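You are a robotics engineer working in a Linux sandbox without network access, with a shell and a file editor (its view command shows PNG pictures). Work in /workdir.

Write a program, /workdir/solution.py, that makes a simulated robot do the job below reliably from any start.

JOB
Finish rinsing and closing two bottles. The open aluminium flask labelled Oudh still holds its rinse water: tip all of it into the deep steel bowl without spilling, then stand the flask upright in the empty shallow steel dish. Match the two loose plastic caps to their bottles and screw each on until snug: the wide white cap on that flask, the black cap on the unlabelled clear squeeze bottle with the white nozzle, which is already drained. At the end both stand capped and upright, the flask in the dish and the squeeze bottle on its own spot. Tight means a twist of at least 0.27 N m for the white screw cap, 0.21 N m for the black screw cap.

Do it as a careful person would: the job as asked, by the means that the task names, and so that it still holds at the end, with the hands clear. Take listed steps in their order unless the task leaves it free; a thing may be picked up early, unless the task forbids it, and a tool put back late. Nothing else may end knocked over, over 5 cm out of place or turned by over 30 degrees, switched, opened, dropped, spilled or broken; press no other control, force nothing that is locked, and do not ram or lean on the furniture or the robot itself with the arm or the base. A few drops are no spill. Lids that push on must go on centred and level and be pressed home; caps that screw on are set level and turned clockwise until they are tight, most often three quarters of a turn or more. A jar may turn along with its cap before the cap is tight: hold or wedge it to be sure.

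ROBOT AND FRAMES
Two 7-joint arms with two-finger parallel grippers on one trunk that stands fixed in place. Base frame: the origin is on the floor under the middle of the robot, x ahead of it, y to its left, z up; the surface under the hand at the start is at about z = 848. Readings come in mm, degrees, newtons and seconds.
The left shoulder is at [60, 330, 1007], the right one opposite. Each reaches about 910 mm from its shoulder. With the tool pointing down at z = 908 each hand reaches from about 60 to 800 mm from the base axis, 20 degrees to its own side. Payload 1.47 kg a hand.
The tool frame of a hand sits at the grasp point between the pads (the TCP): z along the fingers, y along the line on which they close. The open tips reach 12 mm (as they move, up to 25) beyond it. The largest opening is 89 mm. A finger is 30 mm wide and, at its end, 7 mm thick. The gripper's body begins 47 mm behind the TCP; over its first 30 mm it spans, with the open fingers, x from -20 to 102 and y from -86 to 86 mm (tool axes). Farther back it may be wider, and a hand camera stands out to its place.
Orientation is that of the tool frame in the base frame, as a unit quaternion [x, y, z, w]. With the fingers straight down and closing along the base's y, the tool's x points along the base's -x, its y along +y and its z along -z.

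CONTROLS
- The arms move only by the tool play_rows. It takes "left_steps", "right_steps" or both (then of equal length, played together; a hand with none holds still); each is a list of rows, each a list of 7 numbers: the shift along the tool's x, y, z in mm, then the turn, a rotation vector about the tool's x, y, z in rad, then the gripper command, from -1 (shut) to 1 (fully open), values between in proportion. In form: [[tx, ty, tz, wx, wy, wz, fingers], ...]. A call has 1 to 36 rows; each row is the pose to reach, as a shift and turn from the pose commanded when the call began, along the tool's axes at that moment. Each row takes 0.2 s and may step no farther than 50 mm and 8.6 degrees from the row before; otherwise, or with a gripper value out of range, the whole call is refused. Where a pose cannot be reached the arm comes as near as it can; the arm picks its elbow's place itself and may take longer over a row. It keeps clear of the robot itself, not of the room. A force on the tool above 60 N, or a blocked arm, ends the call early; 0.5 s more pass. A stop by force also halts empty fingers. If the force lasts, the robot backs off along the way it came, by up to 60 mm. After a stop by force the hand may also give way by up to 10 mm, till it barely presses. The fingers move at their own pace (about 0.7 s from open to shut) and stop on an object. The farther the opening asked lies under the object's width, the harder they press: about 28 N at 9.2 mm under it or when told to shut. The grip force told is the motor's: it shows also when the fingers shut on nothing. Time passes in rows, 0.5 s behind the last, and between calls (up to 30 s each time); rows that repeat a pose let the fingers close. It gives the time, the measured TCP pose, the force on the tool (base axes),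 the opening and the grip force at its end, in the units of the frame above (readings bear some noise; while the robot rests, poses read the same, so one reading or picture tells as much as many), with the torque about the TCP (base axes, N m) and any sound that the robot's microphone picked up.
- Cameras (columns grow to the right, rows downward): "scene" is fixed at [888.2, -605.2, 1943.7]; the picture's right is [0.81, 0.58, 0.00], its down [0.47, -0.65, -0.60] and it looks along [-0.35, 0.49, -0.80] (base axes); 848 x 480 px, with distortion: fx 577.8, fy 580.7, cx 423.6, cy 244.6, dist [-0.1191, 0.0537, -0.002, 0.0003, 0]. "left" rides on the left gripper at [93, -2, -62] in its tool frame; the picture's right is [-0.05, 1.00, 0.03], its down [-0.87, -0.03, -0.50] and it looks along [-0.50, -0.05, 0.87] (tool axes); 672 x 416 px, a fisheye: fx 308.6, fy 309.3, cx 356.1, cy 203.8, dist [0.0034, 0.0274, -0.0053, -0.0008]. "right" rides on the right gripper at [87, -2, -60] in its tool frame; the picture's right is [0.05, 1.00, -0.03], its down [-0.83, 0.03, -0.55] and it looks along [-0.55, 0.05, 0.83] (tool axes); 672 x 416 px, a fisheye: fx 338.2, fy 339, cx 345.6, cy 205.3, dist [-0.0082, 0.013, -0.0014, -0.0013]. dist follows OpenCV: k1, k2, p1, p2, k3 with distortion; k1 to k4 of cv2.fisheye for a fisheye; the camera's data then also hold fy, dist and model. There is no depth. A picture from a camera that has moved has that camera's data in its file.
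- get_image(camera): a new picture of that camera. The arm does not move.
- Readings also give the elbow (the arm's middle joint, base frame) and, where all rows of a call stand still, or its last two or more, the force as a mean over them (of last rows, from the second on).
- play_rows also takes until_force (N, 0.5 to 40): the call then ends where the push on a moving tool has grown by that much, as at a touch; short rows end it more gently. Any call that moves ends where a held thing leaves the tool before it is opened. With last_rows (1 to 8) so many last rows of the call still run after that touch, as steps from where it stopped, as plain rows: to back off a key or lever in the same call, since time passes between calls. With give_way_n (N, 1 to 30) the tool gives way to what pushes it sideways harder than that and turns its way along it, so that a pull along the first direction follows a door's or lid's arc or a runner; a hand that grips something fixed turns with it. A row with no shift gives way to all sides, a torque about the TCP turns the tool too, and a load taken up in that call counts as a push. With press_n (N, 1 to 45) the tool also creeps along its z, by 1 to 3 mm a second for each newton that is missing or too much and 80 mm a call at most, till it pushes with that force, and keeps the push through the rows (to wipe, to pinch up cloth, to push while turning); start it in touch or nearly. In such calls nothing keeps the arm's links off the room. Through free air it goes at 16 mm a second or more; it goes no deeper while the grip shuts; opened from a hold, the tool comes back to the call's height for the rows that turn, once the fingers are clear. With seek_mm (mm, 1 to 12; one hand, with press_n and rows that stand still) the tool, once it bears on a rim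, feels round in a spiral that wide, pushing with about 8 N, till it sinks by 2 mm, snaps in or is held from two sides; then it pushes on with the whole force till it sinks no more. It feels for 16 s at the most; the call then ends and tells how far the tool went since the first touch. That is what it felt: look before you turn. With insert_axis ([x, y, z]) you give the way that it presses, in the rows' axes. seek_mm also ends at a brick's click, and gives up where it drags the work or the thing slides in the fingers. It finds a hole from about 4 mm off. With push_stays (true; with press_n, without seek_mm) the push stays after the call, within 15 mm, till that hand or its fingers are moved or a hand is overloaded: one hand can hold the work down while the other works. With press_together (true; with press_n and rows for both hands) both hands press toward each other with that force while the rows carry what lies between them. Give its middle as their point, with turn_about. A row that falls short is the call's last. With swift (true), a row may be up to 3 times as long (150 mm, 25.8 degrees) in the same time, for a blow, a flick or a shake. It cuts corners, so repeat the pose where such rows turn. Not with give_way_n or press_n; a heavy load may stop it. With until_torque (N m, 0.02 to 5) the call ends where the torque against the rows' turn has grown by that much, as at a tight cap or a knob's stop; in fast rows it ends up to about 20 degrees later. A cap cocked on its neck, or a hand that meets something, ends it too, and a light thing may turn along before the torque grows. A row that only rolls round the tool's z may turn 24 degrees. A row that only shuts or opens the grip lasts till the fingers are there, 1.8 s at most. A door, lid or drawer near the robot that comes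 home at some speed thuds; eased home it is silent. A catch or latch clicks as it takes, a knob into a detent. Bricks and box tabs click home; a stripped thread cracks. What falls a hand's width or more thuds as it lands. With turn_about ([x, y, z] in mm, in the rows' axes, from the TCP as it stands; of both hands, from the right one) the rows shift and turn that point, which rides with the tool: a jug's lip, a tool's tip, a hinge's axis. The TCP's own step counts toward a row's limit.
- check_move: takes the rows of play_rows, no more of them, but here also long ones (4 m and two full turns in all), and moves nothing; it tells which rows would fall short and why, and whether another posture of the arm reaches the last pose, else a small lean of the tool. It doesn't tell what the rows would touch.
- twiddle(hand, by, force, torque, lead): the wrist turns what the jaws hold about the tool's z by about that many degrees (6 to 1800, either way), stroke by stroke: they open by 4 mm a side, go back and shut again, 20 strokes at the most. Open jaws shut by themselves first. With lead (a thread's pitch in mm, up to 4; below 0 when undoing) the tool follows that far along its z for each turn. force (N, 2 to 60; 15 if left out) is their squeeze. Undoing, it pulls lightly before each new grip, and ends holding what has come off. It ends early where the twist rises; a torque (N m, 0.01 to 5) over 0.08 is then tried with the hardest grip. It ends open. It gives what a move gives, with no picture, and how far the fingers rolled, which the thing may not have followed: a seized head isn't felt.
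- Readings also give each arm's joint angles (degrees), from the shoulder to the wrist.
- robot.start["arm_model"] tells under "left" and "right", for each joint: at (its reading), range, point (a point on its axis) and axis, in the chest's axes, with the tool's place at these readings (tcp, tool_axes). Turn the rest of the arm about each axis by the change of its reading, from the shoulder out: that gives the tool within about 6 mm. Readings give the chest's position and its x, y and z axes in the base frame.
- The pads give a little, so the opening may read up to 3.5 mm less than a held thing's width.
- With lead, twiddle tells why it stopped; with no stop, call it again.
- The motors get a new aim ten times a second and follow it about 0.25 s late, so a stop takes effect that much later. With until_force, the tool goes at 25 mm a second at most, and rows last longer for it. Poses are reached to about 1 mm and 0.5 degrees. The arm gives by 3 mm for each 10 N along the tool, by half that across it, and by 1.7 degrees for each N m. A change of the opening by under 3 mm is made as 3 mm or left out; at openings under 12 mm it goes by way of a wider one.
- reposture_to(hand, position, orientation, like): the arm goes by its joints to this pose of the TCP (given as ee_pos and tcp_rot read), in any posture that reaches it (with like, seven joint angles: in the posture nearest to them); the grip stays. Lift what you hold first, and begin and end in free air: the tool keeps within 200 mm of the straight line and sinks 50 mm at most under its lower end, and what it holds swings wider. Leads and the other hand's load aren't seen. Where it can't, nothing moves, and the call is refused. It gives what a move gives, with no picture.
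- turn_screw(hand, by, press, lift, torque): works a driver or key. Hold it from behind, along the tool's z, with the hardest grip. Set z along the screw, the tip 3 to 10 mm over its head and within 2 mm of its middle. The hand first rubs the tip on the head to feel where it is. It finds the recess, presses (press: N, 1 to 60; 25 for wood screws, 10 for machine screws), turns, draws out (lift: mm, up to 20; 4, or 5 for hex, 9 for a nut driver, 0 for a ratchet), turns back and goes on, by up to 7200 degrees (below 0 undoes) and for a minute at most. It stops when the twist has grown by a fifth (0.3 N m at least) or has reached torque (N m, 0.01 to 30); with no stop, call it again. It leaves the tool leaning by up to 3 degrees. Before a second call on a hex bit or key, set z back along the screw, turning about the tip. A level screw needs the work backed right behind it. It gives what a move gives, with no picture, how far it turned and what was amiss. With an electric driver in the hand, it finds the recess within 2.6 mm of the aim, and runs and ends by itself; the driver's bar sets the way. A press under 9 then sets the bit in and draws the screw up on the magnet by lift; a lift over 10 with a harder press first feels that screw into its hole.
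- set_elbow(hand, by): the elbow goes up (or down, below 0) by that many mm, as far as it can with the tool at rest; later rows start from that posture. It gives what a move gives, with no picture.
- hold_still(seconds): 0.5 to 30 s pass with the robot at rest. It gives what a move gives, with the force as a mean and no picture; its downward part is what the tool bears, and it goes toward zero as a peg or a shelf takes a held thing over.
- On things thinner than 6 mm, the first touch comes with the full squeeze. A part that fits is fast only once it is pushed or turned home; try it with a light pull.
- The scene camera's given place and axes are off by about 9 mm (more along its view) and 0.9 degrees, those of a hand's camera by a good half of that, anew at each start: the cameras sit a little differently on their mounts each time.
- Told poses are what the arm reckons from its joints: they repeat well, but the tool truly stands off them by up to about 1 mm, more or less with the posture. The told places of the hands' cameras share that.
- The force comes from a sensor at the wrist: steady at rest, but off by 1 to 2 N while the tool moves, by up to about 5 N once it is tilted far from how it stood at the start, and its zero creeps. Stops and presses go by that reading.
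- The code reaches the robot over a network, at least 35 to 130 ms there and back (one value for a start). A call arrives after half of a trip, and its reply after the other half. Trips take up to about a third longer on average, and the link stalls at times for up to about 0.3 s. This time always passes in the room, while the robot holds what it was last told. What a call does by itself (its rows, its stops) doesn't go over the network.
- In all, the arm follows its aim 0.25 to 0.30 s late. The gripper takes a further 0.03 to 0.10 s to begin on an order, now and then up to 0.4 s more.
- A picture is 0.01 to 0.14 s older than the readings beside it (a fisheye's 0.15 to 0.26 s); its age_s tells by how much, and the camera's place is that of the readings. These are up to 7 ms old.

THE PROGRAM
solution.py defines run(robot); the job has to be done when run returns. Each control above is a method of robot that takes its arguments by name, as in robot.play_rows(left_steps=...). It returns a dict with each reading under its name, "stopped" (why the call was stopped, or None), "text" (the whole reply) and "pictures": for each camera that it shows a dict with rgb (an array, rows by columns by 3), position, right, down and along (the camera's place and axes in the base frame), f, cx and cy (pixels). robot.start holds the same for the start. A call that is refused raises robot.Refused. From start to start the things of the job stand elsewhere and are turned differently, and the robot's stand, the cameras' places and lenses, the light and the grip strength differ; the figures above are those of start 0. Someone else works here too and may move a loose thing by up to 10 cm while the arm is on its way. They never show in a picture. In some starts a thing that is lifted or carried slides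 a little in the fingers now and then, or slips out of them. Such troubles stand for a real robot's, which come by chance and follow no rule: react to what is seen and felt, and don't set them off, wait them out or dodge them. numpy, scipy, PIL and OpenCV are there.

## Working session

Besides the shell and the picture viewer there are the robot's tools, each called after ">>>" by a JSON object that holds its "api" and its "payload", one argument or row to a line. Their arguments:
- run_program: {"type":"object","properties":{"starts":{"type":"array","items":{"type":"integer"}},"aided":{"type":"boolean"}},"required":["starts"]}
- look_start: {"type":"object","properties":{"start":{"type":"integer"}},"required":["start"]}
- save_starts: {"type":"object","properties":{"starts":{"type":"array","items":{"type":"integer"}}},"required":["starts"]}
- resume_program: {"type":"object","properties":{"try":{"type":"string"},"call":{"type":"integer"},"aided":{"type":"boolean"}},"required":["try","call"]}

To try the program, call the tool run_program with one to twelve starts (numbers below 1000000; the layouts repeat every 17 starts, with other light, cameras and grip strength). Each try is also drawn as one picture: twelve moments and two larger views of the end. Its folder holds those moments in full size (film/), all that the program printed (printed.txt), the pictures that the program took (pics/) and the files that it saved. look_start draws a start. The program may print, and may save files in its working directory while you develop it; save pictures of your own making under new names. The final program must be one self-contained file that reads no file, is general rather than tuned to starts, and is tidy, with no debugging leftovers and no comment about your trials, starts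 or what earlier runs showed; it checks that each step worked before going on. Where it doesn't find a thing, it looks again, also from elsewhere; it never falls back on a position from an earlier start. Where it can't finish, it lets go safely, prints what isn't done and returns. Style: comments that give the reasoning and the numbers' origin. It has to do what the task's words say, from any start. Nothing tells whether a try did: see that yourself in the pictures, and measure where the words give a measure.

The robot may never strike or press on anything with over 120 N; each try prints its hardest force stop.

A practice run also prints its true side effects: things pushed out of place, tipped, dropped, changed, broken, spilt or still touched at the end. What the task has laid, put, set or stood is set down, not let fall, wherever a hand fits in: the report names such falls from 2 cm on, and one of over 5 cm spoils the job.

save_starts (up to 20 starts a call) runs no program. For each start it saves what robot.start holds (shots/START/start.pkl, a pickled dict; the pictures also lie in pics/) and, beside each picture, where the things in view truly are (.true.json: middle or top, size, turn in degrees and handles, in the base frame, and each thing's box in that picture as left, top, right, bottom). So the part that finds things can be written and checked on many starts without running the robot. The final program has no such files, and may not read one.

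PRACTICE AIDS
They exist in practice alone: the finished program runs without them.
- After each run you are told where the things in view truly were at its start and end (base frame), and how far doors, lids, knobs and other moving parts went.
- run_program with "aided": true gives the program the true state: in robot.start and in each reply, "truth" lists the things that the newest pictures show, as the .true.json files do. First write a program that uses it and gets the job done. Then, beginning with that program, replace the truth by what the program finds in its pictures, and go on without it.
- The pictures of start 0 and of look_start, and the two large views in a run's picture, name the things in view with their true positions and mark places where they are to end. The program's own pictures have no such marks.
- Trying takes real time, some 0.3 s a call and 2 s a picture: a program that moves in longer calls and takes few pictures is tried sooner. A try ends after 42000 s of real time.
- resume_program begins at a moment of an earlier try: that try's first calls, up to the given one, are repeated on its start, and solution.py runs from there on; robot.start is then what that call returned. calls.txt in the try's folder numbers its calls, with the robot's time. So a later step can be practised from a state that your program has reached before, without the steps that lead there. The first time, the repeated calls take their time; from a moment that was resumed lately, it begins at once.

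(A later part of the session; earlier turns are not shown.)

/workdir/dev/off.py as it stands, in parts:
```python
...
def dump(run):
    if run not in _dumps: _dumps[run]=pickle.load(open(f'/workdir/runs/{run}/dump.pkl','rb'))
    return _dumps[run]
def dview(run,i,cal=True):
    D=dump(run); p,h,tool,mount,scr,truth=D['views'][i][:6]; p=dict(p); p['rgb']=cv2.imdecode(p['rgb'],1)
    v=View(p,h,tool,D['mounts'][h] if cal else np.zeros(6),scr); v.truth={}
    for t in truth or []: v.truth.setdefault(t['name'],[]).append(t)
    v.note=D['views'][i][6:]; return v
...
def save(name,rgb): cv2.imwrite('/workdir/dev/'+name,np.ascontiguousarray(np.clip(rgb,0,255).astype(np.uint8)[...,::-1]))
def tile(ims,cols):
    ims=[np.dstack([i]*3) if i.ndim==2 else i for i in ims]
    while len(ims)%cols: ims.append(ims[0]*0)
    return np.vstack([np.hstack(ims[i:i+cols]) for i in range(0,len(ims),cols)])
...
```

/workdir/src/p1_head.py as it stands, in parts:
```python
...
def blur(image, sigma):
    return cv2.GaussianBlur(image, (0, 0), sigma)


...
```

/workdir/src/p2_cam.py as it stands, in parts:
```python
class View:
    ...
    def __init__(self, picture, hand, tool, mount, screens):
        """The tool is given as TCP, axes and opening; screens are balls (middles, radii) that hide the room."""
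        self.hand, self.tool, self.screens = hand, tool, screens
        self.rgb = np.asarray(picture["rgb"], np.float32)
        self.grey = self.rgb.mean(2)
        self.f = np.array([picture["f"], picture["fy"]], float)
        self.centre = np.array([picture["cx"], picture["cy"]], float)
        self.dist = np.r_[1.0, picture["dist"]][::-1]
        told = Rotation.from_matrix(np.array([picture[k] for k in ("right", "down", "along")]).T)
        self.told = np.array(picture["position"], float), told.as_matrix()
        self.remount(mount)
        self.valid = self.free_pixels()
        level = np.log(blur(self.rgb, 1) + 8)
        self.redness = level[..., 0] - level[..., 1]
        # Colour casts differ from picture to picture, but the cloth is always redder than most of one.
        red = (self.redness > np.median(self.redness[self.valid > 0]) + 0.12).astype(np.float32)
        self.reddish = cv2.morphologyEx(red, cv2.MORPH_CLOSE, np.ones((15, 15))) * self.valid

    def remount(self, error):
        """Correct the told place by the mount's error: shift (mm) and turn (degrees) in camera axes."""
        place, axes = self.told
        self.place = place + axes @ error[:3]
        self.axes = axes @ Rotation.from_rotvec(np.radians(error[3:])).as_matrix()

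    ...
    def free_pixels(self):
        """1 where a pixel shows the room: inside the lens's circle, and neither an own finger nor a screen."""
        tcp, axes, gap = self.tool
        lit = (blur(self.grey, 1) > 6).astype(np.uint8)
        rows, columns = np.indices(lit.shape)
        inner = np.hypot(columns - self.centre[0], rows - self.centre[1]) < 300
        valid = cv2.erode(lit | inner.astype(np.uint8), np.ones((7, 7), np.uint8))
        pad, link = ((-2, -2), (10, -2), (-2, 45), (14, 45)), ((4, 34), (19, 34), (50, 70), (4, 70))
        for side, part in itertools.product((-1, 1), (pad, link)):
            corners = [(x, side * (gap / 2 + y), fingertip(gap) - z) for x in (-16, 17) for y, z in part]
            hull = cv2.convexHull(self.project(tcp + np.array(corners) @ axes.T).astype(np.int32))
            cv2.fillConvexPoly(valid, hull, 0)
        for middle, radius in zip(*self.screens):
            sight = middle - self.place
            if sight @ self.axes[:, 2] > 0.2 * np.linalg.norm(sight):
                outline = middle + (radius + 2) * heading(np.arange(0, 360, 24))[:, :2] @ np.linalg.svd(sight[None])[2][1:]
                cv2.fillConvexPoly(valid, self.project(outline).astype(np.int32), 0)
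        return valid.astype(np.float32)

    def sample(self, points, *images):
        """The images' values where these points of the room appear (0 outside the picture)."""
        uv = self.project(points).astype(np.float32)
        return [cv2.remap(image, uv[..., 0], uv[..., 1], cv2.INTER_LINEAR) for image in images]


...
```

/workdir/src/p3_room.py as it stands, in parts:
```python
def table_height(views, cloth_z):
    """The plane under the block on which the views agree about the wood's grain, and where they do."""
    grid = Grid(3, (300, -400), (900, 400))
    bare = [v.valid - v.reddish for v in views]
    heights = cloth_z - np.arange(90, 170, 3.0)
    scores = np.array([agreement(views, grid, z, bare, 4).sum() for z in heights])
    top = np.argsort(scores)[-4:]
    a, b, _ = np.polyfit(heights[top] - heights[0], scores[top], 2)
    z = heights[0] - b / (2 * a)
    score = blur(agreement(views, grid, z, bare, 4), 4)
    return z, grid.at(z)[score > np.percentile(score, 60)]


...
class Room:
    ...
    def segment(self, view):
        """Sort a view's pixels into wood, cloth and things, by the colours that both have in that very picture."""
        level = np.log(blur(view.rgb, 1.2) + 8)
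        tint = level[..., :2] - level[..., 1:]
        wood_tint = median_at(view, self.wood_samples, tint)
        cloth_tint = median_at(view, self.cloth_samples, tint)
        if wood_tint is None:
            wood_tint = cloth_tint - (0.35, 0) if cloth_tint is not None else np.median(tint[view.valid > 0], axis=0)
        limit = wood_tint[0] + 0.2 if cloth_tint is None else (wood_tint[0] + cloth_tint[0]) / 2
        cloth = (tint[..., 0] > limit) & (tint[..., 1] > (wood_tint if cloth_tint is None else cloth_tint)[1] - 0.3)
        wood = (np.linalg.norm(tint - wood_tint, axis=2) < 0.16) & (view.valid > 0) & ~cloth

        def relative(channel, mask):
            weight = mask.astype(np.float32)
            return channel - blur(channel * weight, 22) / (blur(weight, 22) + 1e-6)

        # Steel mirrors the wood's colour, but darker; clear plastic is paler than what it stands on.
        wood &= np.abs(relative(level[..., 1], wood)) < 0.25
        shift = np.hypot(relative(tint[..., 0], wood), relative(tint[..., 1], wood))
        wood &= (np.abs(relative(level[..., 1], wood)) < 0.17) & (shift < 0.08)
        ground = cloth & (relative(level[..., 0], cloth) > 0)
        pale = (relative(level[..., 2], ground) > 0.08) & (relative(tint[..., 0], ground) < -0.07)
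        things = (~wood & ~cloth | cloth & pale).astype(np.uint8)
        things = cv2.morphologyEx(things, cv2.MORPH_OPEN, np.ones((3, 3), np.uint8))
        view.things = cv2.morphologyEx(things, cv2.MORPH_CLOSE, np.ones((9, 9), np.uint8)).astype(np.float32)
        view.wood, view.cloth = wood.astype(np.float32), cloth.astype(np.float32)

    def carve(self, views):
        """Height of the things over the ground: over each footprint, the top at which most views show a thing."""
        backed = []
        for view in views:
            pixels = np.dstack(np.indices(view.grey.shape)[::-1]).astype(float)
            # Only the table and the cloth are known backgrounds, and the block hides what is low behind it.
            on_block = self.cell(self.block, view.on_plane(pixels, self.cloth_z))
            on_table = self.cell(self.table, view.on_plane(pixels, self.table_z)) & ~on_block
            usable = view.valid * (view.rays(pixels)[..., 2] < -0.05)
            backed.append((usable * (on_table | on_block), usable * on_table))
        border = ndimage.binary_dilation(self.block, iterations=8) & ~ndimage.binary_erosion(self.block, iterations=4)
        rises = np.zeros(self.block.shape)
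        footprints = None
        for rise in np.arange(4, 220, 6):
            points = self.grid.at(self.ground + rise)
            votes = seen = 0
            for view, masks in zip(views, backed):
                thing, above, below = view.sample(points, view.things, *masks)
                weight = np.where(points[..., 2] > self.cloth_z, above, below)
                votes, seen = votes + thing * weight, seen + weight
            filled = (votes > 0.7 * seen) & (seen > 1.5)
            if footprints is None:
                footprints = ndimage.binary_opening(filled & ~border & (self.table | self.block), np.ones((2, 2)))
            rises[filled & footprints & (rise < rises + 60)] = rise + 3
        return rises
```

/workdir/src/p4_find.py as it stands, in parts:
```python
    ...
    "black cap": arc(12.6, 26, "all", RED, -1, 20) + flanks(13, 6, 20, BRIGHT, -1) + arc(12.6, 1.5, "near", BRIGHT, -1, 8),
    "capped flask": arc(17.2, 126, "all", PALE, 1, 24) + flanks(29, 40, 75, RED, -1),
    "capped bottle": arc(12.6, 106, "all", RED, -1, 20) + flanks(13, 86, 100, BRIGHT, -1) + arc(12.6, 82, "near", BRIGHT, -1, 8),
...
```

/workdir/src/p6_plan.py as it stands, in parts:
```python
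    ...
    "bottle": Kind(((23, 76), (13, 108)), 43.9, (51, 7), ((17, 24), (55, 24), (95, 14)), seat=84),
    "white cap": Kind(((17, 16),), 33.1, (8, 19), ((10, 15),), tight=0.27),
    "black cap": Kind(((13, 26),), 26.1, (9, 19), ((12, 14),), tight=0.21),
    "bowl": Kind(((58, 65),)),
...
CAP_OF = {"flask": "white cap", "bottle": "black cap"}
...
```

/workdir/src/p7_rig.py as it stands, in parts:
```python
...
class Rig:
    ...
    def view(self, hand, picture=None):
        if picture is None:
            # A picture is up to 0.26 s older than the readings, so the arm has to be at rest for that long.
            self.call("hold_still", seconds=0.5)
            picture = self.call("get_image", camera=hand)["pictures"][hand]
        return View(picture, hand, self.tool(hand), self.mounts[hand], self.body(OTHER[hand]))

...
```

```bash
cd /workdir && cat > dev/sub.py <<'E'
def sub(f,a,b):
    f='/workdir/src/'+f if '/' not in f else f
    s=open(f).read(); assert s.count(a)==1,(f,s.count(a),a); open(f,'w').write(s.replace(a,b))
def cut(f,a,b,new):
    f='/workdir/src/'+f if '/' not in f else f
    s=open(f).read(); i=s.index(a); j=s.index(b,i) if b else len(s); open(f,'w').write(s[:i]+new+s[j:])
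E
python - <<'E'
exec(open('/workdir/dev/sub.py').read())
f='p2_cam.py'
sub(f,'''        self.rgb = np.asarray(picture["rgb"], np.float32)
        self.grey = self.rgb.mean(2)
''','''        self.rgb = np.asarray(picture["rgb"], np.uint8)
        self.grey = self.rgb.mean(2, dtype=np.float32)
''')
cut(f,'        level = np.log(blur(self.rgb, 1) + 8)','    def remount','''        level = np.log(blur(self.rgb, 1) + 8)
        redness = level[..., 0] - level[..., 1]
        # Colour casts differ from picture to picture, but the cloth is always redder than most of one.
        self.reddish = morph(redness > np.median(redness[self.valid]) + 0.12, cv2.MORPH_CLOSE, 15) & self.valid

''')
sub(f,'        return valid.astype(np.float32)\n','        return valid > 0\n')
sub(f,'''        return [cv2.remap(image, uv[..., 0], uv[..., 1], cv2.INTER_LINEAR) for image in images]''','''        return [cv2.remap(image.astype(np.float32) if image.dtype == bool else image, uv, None, cv2.INTER_LINEAR)
                for image in images]''')
sub('p1_head.py','''    return cv2.GaussianBlur(image, (0, 0), sigma)
''','''    return cv2.GaussianBlur(image.astype(np.float32), (0, 0), sigma)


def morph(mask, operation, size):
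    return cv2.morphologyEx(mask.astype(np.uint8), operation, np.ones((size, size), np.uint8)) > 0
''')
f='p3_room.py'
sub(f,'v.valid - v.reddish','v.valid & ~v.reddish')
sub(f,'np.median(tint[view.valid > 0], axis=0)','np.median(tint[view.valid], axis=0)')
sub(f,'& (view.valid > 0) & ~cloth','& view.valid & ~cloth')
sub(f,'''            weight = mask.astype(np.float32)
            return channel - blur(channel * weight, 22) / (blur(weight, 22) + 1e-6)''','''            return channel - blur(channel * mask, 22) / (blur(mask, 22) + 1e-6)''')
cut(f,'        things = (~wood & ~cloth','    def carve','''        view.things = morph(morph(~wood & ~cloth | cloth & pale, cv2.MORPH_OPEN, 3), cv2.MORPH_CLOSE, 9)
        view.wood, view.cloth = wood, cloth

''')
E
cat > dev/t.py <<'E'
exec(open('/workdir/dev/off.py').read())
ims={}
for r in sorted(glob.glob('/workdir/runs/017_*/dump.pkl')):
    r=r.split('/')[-2]
    for i,t in enumerate(dump(r)['views']):
        n=t[6]['held'][t[1]]
        if n and t[6]['where'][-1]=='carry':
            v=dview(r,i); k=('capped ' if n in t[6]['capped'] else '')+n
            im=v.rgb[116:416,190:490].copy() if n in CAP_OF else cv2.resize(v.rgb[216:416,240:440],(300,300)); cv2.putText(im,r[9:]+':'+str(i),(4,20),0,.6,(255,255,0),2); ims.setdefault(k,[]).append(cv2.resize(im,(200,200),interpolation=cv2.INTER_AREA))
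print({k:len(v) for k,v in ims.items()})
L=ims['flask'][::2]+ims['capped flask']+ims['bottle']+ims['white cap'][::2]+ims['black cap']
save('m.png',tile(L,8))
E
python dev/t.py
```

```text
{'flask': 40, 'white cap': 14, 'bottle': 2, 'black cap': 6, 'capped flask': 2}
```

View /workdir/dev/m.png

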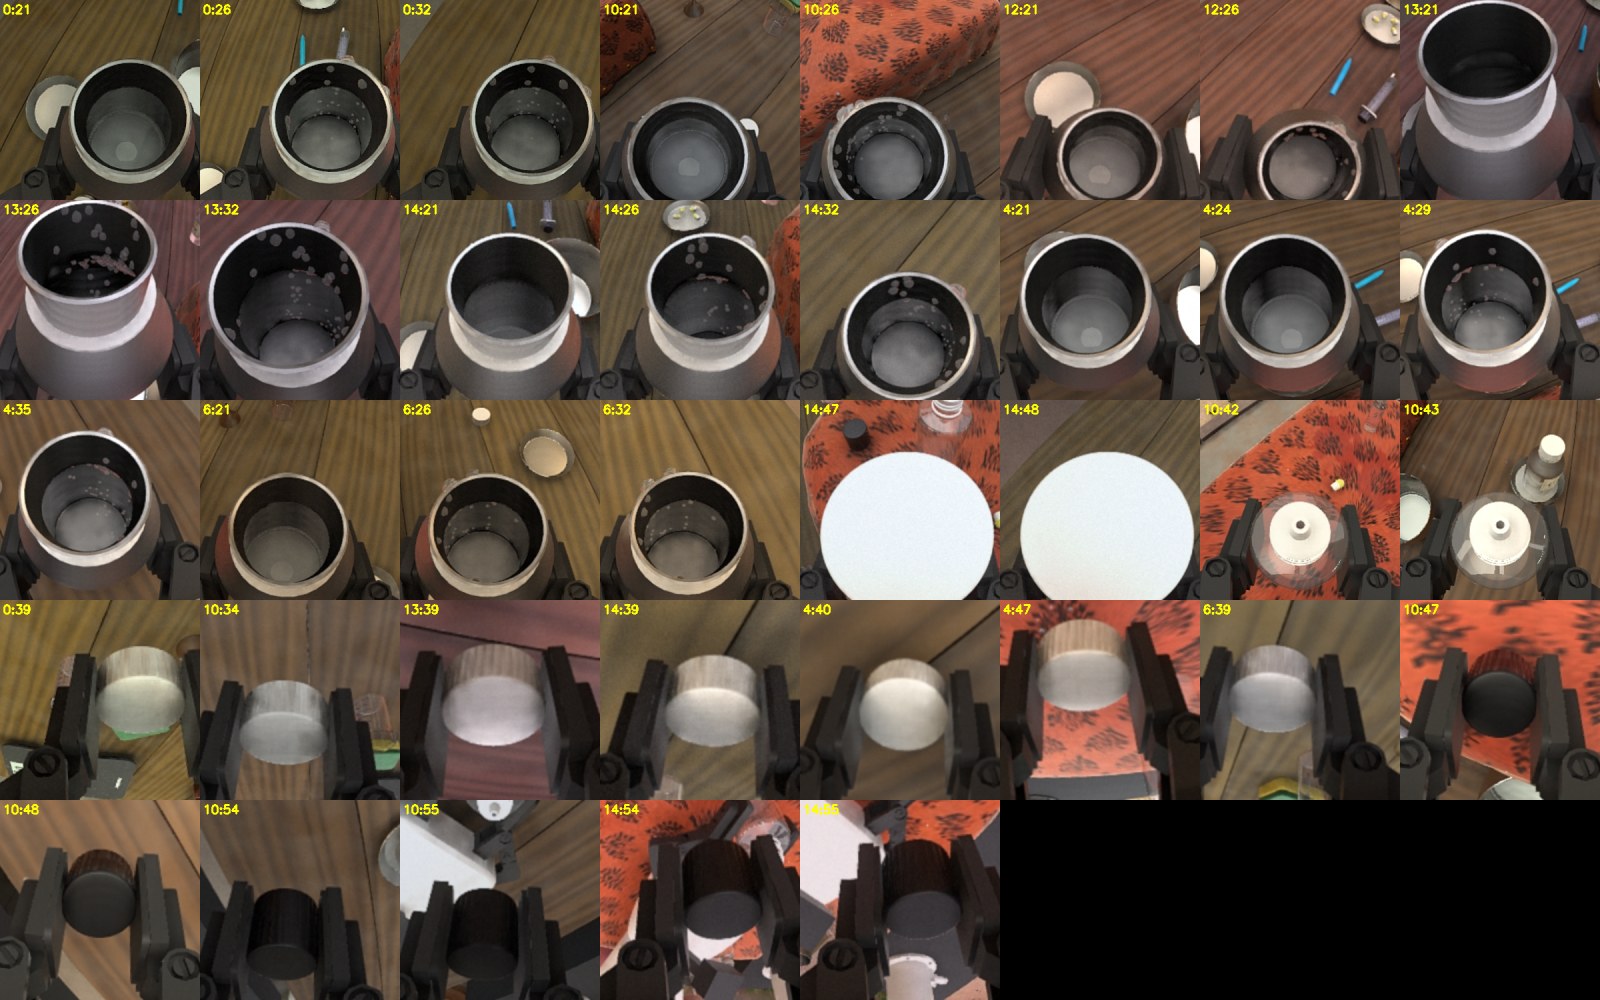

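```bash
cd /workdir && ls && wc -l src/* && cat src/p1_head.py src/p2_cam.py
```

```text
dev
m.png
m0.png
m1.png
m2.png
pics
runs
shots
solution.py
src
start0
tab.py
   74 src/p1_head.py
  205 src/p2_cam.py
  101 src/p3_room.py
   84 src/p4_find.py
   93 src/p5_arm.py
  341 src/p6_plan.py
  119 src/p7_rig.py
  244 src/p8_job.py
 1261 total
import itertools
import math
from dataclasses import dataclass, replace

import cv2
import numpy as np
from scipy import ndimage, optimize
from scipy.spatial.distance import cdist
from scipy.spatial.transform import Rotation

HANDS = ("left", "right")
OTHER = {"left": "right", "right": "left"}
SIDE = {"left": 1, "right": -1}
UP = np.array([0.0, 0.0, 1.0])
OPEN = 89


def turn(axis, degrees):
    """Matrices of turns about 'x', 'y' or 'z'."""
    i, j = {"x": (1, 2), "y": (2, 0), "z": (0, 1)}[axis]
    matrix = np.zeros(np.shape(degrees) + (3, 3)) + np.eye(3)
    matrix[..., i, i] = matrix[..., j, j] = np.cos(np.radians(degrees))
    matrix[..., j, i] = np.sin(np.radians(degrees))
    matrix[..., i, j] = -matrix[..., j, i]
    return matrix


# A pose is seven numbers. After the TCP's place come the azimuth toward which the tool leans and its pitch from
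# straight down (the camera is on the upper, far side), then a tilt of hand and load toward (azimuth - swing).
# Straight lines between poses without tilt keep a load upright.
AZIMUTH, PITCH, TILT, SWING = range(3, 7)


def pose_at(place, azimuth, pitch, tilt=0, swing=0):
    return np.array([*place, azimuth, pitch, tilt, swing], float)


def shifted(pose, shift):
    return pose + np.r_[shift, 0, 0, 0, 0]


def load_axes(pose):
    """Axes of a thing that was gripped upright: x away from the hand, z along the thing."""
    return turn("z", pose[..., AZIMUTH] - pose[..., SWING]) @ turn("y", pose[..., TILT]) @ turn("z", pose[..., SWING])


def tool_axes(pose):
    return load_axes(pose) @ turn("y", -pose[..., PITCH]) * (1, -1, -1)


def heading(azimuth):
    return turn("z", azimuth)[..., 0]


def bearing(vector):
    return math.degrees(math.atan2(vector[1], vector[0]))


def apart(a, b):
    """Level distance."""
    return np.linalg.norm(a[..., :2] - b[..., :2], axis=-1)


def blur(image, sigma):
    return cv2.GaussianBlur(image.astype(np.float32), (0, 0), sigma)


def morph(mask, operation, size):
    return cv2.morphologyEx(mask.astype(np.uint8), operation, np.ones((size, size), np.uint8)) > 0


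def fingertip(gap):
    """How far the fingers end beyond the TCP: they swing on parallel links."""
    return np.interp(gap, [25, 45, 65, 89], [25, 23, 19.5, 12])

class View:
    """One picture of a hand's fisheye camera, with its geometry."""

    def __init__(self, picture, hand, tool, mount, screens):
        """The tool is given as TCP, axes and opening; screens are balls (middles, radii) that hide the room."""
        self.hand, self.tool, self.screens = hand, tool, screens
        self.rgb = np.asarray(picture["rgb"], np.uint8)
        self.grey = self.rgb.mean(2, dtype=np.float32)
        self.f = np.array([picture["f"], picture["fy"]], float)
        self.centre = np.array([picture["cx"], picture["cy"]], float)
        self.dist = np.r_[1.0, picture["dist"]][::-1]
        told = Rotation.from_matrix(np.array([picture[k] for k in ("right", "down", "along")]).T)
        self.told = np.array(picture["position"], float), told.as_matrix()
        self.remount(mount)
        self.valid = self.free_pixels()
        level = np.log(blur(self.rgb, 1) + 8)
        redness = level[..., 0] - level[..., 1]
        # Colour casts differ from picture to picture, but the cloth is always redder than most of one.
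        self.reddish = morph(redness > np.median(redness[self.valid]) + 0.12, cv2.MORPH_CLOSE, 15) & self.valid

    def remount(self, error):
        """Correct the told place by the mount's error: shift (mm) and turn (degrees) in camera axes."""
        place, axes = self.told
        self.place = place + axes @ error[:3]
        self.axes = axes @ Rotation.from_rotvec(np.radians(error[3:])).as_matrix()

    def project(self, points):
        q = (points - self.place) @ self.axes
        r = np.hypot(q[..., 0], q[..., 1]) + 1e-9
        angle = np.minimum(np.arctan2(r, q[..., 2]), 1.4)
        scale = angle * np.polyval(self.dist, angle * angle) / r
        return q[..., :2] * scale[..., None] * self.f + self.centre

    def rays(self, pixels):
        m = (pixels - self.centre) / self.f
        r = np.hypot(m[..., 0], m[..., 1]) + 1e-9
        angle = r
        for _ in range(6):
            angle = r / np.polyval(self.dist, angle * angle)
        return np.concatenate([m * (np.sin(angle) / r)[..., None], np.cos(angle)[..., None]], -1) @ self.axes.T

    def on_plane(self, pixels, z):
        d = self.rays(pixels)
        return self.place + d * ((z - self.place[2]) / d[..., 2])[..., None]

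    def free_pixels(self):
        """1 where a pixel shows the room: inside the lens's circle, and neither an own finger nor a screen."""
        tcp, axes, gap = self.tool
        lit = (blur(self.grey, 1) > 6).astype(np.uint8)
        rows, columns = np.indices(lit.shape)
        inner = np.hypot(columns - self.centre[0], rows - self.centre[1]) < 300
        valid = cv2.erode(lit | inner.astype(np.uint8), np.ones((7, 7), np.uint8))
        pad, link = ((-2, -2), (10, -2), (-2, 45), (14, 45)), ((4, 34), (19, 34), (50, 70), (4, 70))
        for side, part in itertools.product((-1, 1), (pad, link)):
            corners = [(x, side * (gap / 2 + y), fingertip(gap) - z) for x in (-16, 17) for y, z in part]
            hull = cv2.convexHull(self.project(tcp + np.array(corners) @ axes.T).astype(np.int32))
            cv2.fillConvexPoly(valid, hull, 0)
        for middle, radius in zip(*self.screens):
            sight = middle - self.place
            if sight @ self.axes[:, 2] > 0.2 * np.linalg.norm(sight):
                outline = middle + (radius + 2) * heading(np.arange(0, 360, 24))[:, :2] @ np.linalg.svd(sight[None])[2][1:]
                cv2.fillConvexPoly(valid, self.project(outline).astype(np.int32), 0)
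        return valid > 0

    def sample(self, points, *images):
        """The images' values where these points of the room appear (0 outside the picture)."""
        uv = self.project(points).astype(np.float32)
        return [cv2.remap(image.astype(np.float32) if image.dtype == bool else image, uv, None, cv2.INTER_LINEAR)
                for image in images]


class Grid:
    """Square cells over the work area; rows run along x, columns along y."""

    def __init__(self, step, low=(180, -620), high=(1060, 620)):
        self.step, self.low = step, np.array(low, float)
        self.xy = np.stack(np.meshgrid(*[np.arange(a, b, step) for a, b in zip(low, high)], indexing="ij"), -1).astype(float)

    def at(self, z):
        return np.dstack([self.xy, np.broadcast_to(z, self.xy.shape[:2])])


def agreement(views, grid, z, where, scale):
    """How well the views' texture (finer than scale, in cells) agrees if it lies on the plane z."""
    total, squares, count = 0, 0, 0
    for view, mask in zip(views, where):
        grey, seen = view.sample(grid.at(z), view.grey, mask)
        seen = (seen > 0.99).astype(np.float32)
        level = np.log(grey + 8)
        detail = (level - blur(level * seen, scale) / (blur(seen, scale) + 1e-6)) * seen
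        detail /= np.sqrt(blur(detail ** 2, 2 * scale)) + 0.05
        total, squares, count = total + detail, squares + detail ** 2, count + seen
    return (total ** 2 - squares) / np.maximum(count * (count - 1), 30)


def peak_offset(score):
    """Place of a match's peak from the middle of its window, to a fraction of a cell."""
    i, j = np.unravel_index(score.argmax(), score.shape)
    if score[i, j] < 0.6 or min(i, j) == 0 or max(i, j) == len(score) - 1:
        return None
    fine = [(a - c) / (2 * (a - 2 * b + c) - 1e-9) for a, b, c in (score[i - 1:i + 2, j], score[i, j - 1:j + 2])]
    return np.array([i, j]) + fine - len(score) // 2


def cloth_matches(views, places, z, search):
    """For each view: numbers of the patches round these places that it shows, and the pixels where it does."""
    half = 16
    edge = half + search
    grid = Grid(1, places.min(0) - edge, places.max(0) + edge + 1)
    flat = []
    for view in views:
        grey, seen = view.sample(grid.at(z), view.grey, view.valid)
        # Oblique and far views blur the pattern; 0.4 pixel a millimetre is the least that still matches.
        offset = view.place - grid.at(z)
        sharpness = view.f[0] * offset[..., 2] / (offset ** 2).sum(-1)
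        whole = cv2.erode((seen > 0.99).astype(np.uint8), np.ones((2 * half + 1,) * 2, np.uint8))
        flat.append((blur(grey, 0.8), sharpness * whole * (sharpness > 0.4)))
    found = [([], []) for _ in views]
    for number, (i, j) in enumerate((places - grid.low).astype(int)):
        best = int(np.argmax([quality[i, j] for _, quality in flat]))
        patch = flat[best][0][i - half:i + half + 1, j - half:j + half + 1]
        for view, (grey, quality), (numbers, pixels) in zip(views, flat, found):
            if quality[i, j] > 0:
                window = grey[i - edge:i + edge + 1, j - edge:j + edge + 1]
                shift = peak_offset(cv2.matchTemplate(window, patch, cv2.TM_CCOEFF_NORMED))
                if shift is not None:
                    numbers.append(number)
                    pixels.append(view.project(np.r_[grid.xy[i, j] + shift * grid.step, z]))
    return [(np.array(n, int), np.array(p).reshape(-1, 2)) for n, p in found]


def cloth_area(views, grid, z):
    """Where on the plane z the views agree on a strong pattern in a reddish colour."""
    score = blur(agreement(views, grid, z, [v.reddish for v in views], 20 / grid.step), 15 / grid.step)
    return largest(score > 0.4 * np.percentile(score, 98)), score.sum()


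# Outline of an open finger as its camera sees it: the ends of four straight edges, then the way out of the finger.
# Tool axes, y counted from the pad's face: a finger is 30 mm wide and 7 thick, and its tip a good 11 beyond the TCP.
FINGER_EDGES = [((-10, 0, 11.3), (10, 0, 11.3), (0, -1, 0)), ((-15, 0, 6), (-15, 0, -14), (0, -1, 0)),
                ((15, 3, 11.3), (15, 5, 11.3), (0, 0, 1)), ((15, 7, 9), (15, 7, 5), (0, 1, 0))]


def finger_outline(views):
    """Points of the fingers' edges in the room, the pixels where the first view has them, and the normals there."""
    view = views[0]
    tcp, axes, gap = view.tool
    # The fingers are the one thing that stays sharp in the mean of a hand's pictures.
    mean = np.mean([v.grey / np.median(v.grey) for v in views], axis=0)
    steps = np.arange(-14, 14, 0.25)
    outline = []
    for side, (first, last, out), t in itertools.product((-1, 1), FINGER_EDGES, (0, 0.5, 1)):
        along, out = (axes @ (np.array(d) * (1, side, 1)) for d in (np.subtract(last, first), out))
        point = tcp + axes @ (np.add(first, (0, gap / 2, 0)) * (1, side, 1)) + t * along
        pixel, ahead, outside = view.project(np.array([point, point + 0.1 * along, point + out]))
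        normal = (ahead - pixel)[::-1] * (1, -1)
        normal *= np.sign(normal @ (outside - pixel)) / np.linalg.norm(normal)
        profile = ndimage.map_coordinates(mean, (pixel + steps[:, None] * normal).T[::-1], order=1, mode="nearest")
        rise = ndimage.gaussian_filter1d(np.sqrt(profile), 4, order=1)
        outline.append((point, pixel + steps[rise.argmax()] * normal, normal))
    return (view, *map(np.array, zip(*outline)))


def calibrate(views):
    """Mount errors of both cameras and the height of the cloth.

    The cloth's pattern has to agree in all views, which fixes the cameras' turn; the fingers have to show
    where they are, which fixes their place.
    """
    coarse = Grid(5)
    heights = np.arange(780, 920, 5.0)
    z = heights[np.argmax([cloth_area(views, coarse, h)[1] for h in heights])]

    def apply(state):
        for view in views:
            view.remount(state[:12].reshape(2, 6)[HANDS.index(view.hand)])

    def misfit(state, matches, fingers):
        apply(state)
        places = np.concatenate([v.on_plane(p, state[12])[:, :2] for v, (_, p) in zip(views, matches)])
        numbers = np.concatenate([n for n, _ in matches])
        means = np.stack([np.bincount(numbers, c) for c in places.T], 1) / np.maximum(np.bincount(numbers), 1)[:, None]
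        outlines = [3 * ((pixels - v.project(points)) * normals).sum(1) for v, points, pixels, normals in fingers]
        # The task's 5 mm and 0.5 degrees hold back what the pictures leave open.
        return np.concatenate([(places - means[numbers]).ravel(), *outlines, state[:12] / np.repeat([5, 0.5] * 2, 3)])

    state, fingers = np.r_[np.zeros(12), z], []
    for search, tolerance in ((18, 2.0), (6, 1.0), (4, 0.7)):
        area = cloth_area(views, coarse, state[12])[0]
        matches = cloth_matches(views, coarse.xy[::4, ::4][area[::4, ::4]], state[12], search)
        fit = optimize.least_squares(misfit, state, args=(matches, fingers), loss="soft_l1", f_scale=tolerance, max_nfev=30)
        state = fit.x
        apply(state)
        fingers = [finger_outline([v for v in views if v.hand == hand]) for hand in HANDS]
    for view in views:
        view.valid = view.free_pixels()
    return dict(zip(HANDS, state[:12].reshape(2, 6))), state[12], np.median(np.abs(fit.fun))


def largest(mask):
    """The largest connected part of a mask, its holes filled."""
    labels, count = ndimage.label(mask)
    return ndimage.binary_fill_holes(labels == 1 + np.argmax(np.bincount(labels.ravel(), minlength=count + 2)[1:]))
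```

```bash
cd /workdir && cat src/p3_room.py src/p4_find.py
```

```text
def table_height(views, cloth_z):
    """The plane under the block on which the views agree about the wood's grain, and where they do."""
    grid = Grid(3, (300, -400), (900, 400))
    bare = [v.valid & ~v.reddish for v in views]
    heights = cloth_z - np.arange(90, 170, 3.0)
    scores = np.array([agreement(views, grid, z, bare, 4).sum() for z in heights])
    top = np.argsort(scores)[-4:]
    a, b, _ = np.polyfit(heights[top] - heights[0], scores[top], 2)
    z = heights[0] - b / (2 * a)
    score = blur(agreement(views, grid, z, bare, 4), 4)
    return z, grid.at(z)[score > np.percentile(score, 60)]


def hull_of(mask):
    filled = np.zeros(mask.shape, np.uint8)
    cv2.fillConvexPoly(filled, cv2.convexHull(cv2.findNonZero(mask.astype(np.uint8))), 1)
    return filled > 0


def median_at(view, points, image):
    values, seen = view.sample(points[None, ::4], image, view.valid)
    return np.median(values[seen > 0.99], axis=0) if (seen > 0.99).sum() > 30 else None


class Room:
    """The table, the cloth-covered block on it and a height map of all that stands about."""

    def __init__(self, views, cloth_z):
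        self.cloth_z = cloth_z
        self.table_z, self.wood_samples = table_height(views, cloth_z)
        self.grid = grid = Grid(4)
        core = ndimage.binary_erosion(cloth_area(views, grid, cloth_z)[0], iterations=6)
        self.cloth_samples = grid.at(cloth_z)[core]
        for view in views:
            self.segment(view)
        self.block = hull_of(largest(self.share(views, "cloth", cloth_z - 3) > 0.8))
        self.table = hull_of(largest(self.share(views, "wood", self.table_z) > 0.6))
        self.ground = np.where(self.block, cloth_z, self.table_z)
        self.rises = self.carve(views)

    def share(self, views, kind, z):
        """Share of the views that show this kind of surface at each cell of the plane z."""
        pairs = [v.sample(self.grid.at(z), getattr(v, kind), v.valid) for v in views]
        return sum(a * b for a, b in pairs) / np.maximum(sum(b for _, b in pairs), 2)

    def cell(self, image, xy):
        """A map's values at these places."""
        ij = np.clip(np.rint((xy[..., :2] - self.grid.low) / self.grid.step).astype(int), 0, np.array(image.shape) - 1)
        return image[ij[..., 0], ij[..., 1]]

    def segment(self, view):
        """Sort a view's pixels into wood, cloth and things, by the colours that both have in that very picture."""
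        level = np.log(blur(view.rgb, 1.2) + 8)
        tint = level[..., :2] - level[..., 1:]
        wood_tint = median_at(view, self.wood_samples, tint)
        cloth_tint = median_at(view, self.cloth_samples, tint)
        if wood_tint is None:
            wood_tint = cloth_tint - (0.35, 0) if cloth_tint is not None else np.median(tint[view.valid], axis=0)
        limit = wood_tint[0] + 0.2 if cloth_tint is None else (wood_tint[0] + cloth_tint[0]) / 2
        cloth = (tint[..., 0] > limit) & (tint[..., 1] > (wood_tint if cloth_tint is None else cloth_tint)[1] - 0.3)
        wood = (np.linalg.norm(tint - wood_tint, axis=2) < 0.16) & view.valid & ~cloth

        def relative(channel, mask):
            return channel - blur(channel * mask, 22) / (blur(mask, 22) + 1e-6)

        # Steel mirrors the wood's colour, but darker; clear plastic is paler than what it stands on.
        wood &= np.abs(relative(level[..., 1], wood)) < 0.25
        shift = np.hypot(relative(tint[..., 0], wood), relative(tint[..., 1], wood))
        wood &= (np.abs(relative(level[..., 1], wood)) < 0.17) & (shift < 0.08)
        ground = cloth & (relative(level[..., 0], cloth) > 0)
        pale = (relative(level[..., 2], ground) > 0.08) & (relative(tint[..., 0], ground) < -0.07)
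        view.things = morph(morph(~wood & ~cloth | cloth & pale, cv2.MORPH_OPEN, 3), cv2.MORPH_CLOSE, 9)
        view.wood, view.cloth = wood, cloth

    def carve(self, views):
        """Height of the things over the ground: over each footprint, the top at which most views show a thing."""
        backed = []
        for view in views:
            pixels = np.dstack(np.indices(view.grey.shape)[::-1]).astype(float)
            # Only the table and the cloth are known backgrounds, and the block hides what is low behind it.
            on_block = self.cell(self.block, view.on_plane(pixels, self.cloth_z))
            on_table = self.cell(self.table, view.on_plane(pixels, self.table_z)) & ~on_block
            usable = view.valid * (view.rays(pixels)[..., 2] < -0.05)
            backed.append((usable * (on_table | on_block), usable * on_table))
        border = ndimage.binary_dilation(self.block, iterations=8) & ~ndimage.binary_erosion(self.block, iterations=4)
        rises = np.zeros(self.block.shape)
        footprints = None
        for rise in np.arange(4, 220, 6):
            points = self.grid.at(self.ground + rise)
            votes = seen = 0
            for view, masks in zip(views, backed):
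                thing, above, below = view.sample(points, view.things, *masks)
                weight = np.where(points[..., 2] > self.cloth_z, above, below)
                votes, seen = votes + thing * weight, seen + weight
            filled = (votes > 0.7 * seen) & (seen > 1.5)
            if footprints is None:
                footprints = ndimage.binary_opening(filled & ~border & (self.table | self.block), np.ones((2, 2)))
            rises[filled & footprints & (rise < rises + 60)] = rise + 3
        return rises


def arc(radius, height, part, channel, sign=1, count=12):
    """Points of a level circle's edge; angles count from the side that faces the camera."""
    low, high = {"all": (0, 360), "near": (-80, 80), "far": (100, 260)}[part]
    a = np.radians(low + (high - low) * (np.arange(count) + 0.5) / count)
    return [(radius * c, radius * s, height, -s, c, 0, channel, sign) for c, s in zip(np.cos(a), np.sin(a))]


def flanks(radius, low, high, channel, sign=1, count=3):
    """Points of an upright cylinder's two outlines."""
    return [(0, side * radius, h, 0, 0, 1, channel, sign) for side in (-1, 1) for h in np.linspace(low, high, count)]


BRIGHT, PALE, RED = range(3)

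# The edges of each thing, in mm from the middle of its foot, and the channel that is higher (1) or lower (-1) inside.
EDGES = {
    "flask": arc(12.3, 122, "all", BRIGHT, -1, 20) + arc(17.3, 104, "near", BRIGHT, 1, 10) + flanks(29, 40, 75, RED, -1),
    "bottle": arc(9.6, 94.5, "far", PALE) + flanks(10.5, 80, 90, PALE, 1, 4) + arc(11.2, 79, "near", PALE, 1, 6),
    "white cap": arc(17.2, 15.5, "all", PALE, 1, 24) + arc(17.2, 1, "near", RED, -1, 6),
    "black cap": arc(12.6, 26, "all", RED, -1, 20) + flanks(13, 6, 20, BRIGHT, -1) + arc(12.6, 1.5, "near", BRIGHT, -1, 8),
    "capped flask": arc(17.2, 126, "all", PALE, 1, 24) + flanks(29, 40, 75, RED, -1),
    "capped bottle": arc(12.6, 106, "all", RED, -1, 20) + flanks(13, 86, 100, BRIGHT, -1) + arc(12.6, 82, "near", BRIGHT, -1, 8),
    "bowl": arc(41, 6, "far", BRIGHT, 1, 16) + arc(57.5, 65, "far", RED, -1, 16) + arc(56, 64, "near", BRIGHT, 1, 16),
    "dish": arc(41, 3, "all", BRIGHT, 1, 24) + arc(50.5, 16, "all", RED, -1, 24),
}
EDGES = {name: np.array(rows, float) for name, rows in EDGES.items()}


def channels(view):
    """Brightness, paleness (blue, which wood and cloth lack) and redness, each scaled so that 1 is a clear step."""
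    if not hasattr(view, "channels"):
        level = np.log(blur(view.rgb, 0.7) + 12)
        red = level[..., 0] - (level[..., 1] + level[..., 2]) / 2
        view.channels = np.dstack([level.mean(2) / 0.35, level[..., 2] / 0.5, red / 0.16, view.valid]).astype(np.float32)
    return view.channels


def contrast(view, edges, feet, width):
    """For a thing at each of these feet: how clearly the view shows each edge point (-1 to 1), and whether it can."""
    toward = (view.place - feet) * (1, 1, 0)
    toward /= np.linalg.norm(toward, axis=1, keepdims=True)
    frame = np.stack([toward, np.cross(UP, toward), np.broadcast_to(UP, toward.shape)], 1)
    points = feet[:, None] + edges[:, :3] @ frame
    sight = points - view.place
    across = np.cross(edges[:, 3:6] @ frame, sight)
    outward = (edges[:, :3] * (1, 1, 0)) @ frame
    # Never closer to the edge than 1.3 pixels, which is the lens's blur.
    reach = np.maximum(width, 1.3 * np.linalg.norm(sight, axis=2) / view.f[0])
    across *= (np.sign((across * outward).sum(2)) * reach / np.linalg.norm(across, axis=2))[..., None]
    inner, outer = (view.sample(points + side * across, channels(view))[0] for side in (-1, 1))
    step = (inner - outer)[:, np.arange(len(edges)), edges[:, 6].astype(int)] * edges[:, 7]
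    seen = np.minimum(inner[..., 3], outer[..., 3]) > 0.99
    return np.tanh(step) * seen, seen


def evidence(views, edges, feet, width):
    """Mean clearness of a thing's edges over the views; what is mostly out of sight gets little."""
    parts = [contrast(view, edges, feet, width) for view in views]
    seen = sum(s.mean(1) for _, s in parts)
    return sum(c.mean(1) for c, _ in parts) / np.maximum(seen, min(0.7 * len(views), 4))


def refine(views, edges, foot):
    """The foot near this one at which the edges fit best, and the evidence there."""
    for step, width in ((1.5, 2.0), (0.5, 1.0), (0.2, 0.8)):
        offsets = np.array(list(itertools.product(range(-4, 5), range(-4, 5), [0]))) * step
        scores = evidence(views, edges, foot + offsets, width)
        weights = np.exp((scores - scores.max()) / 0.01)
        foot = foot + weights @ offsets / weights.sum()
    return foot, evidence(views, edges, foot[None], 2.0)[0]


def search(views, name, feet, count=4, edges=None):
    """The likeliest places of a thing among these feet, as (foot, evidence), the best first."""
    edges = EDGES[name] if edges is None else edges
    scores = np.concatenate([evidence(views, edges, part, 3.0) for part in np.array_split(feet, 1 + len(feet) // 4000)])
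    found = []
    for _ in range(count):
        foot = feet[scores.argmax()]
        found.append(refine(views, edges, foot))
        scores[np.linalg.norm(feet - foot, axis=1) < 30] = -1
    return sorted(found, key=lambda f: -f[1])
```

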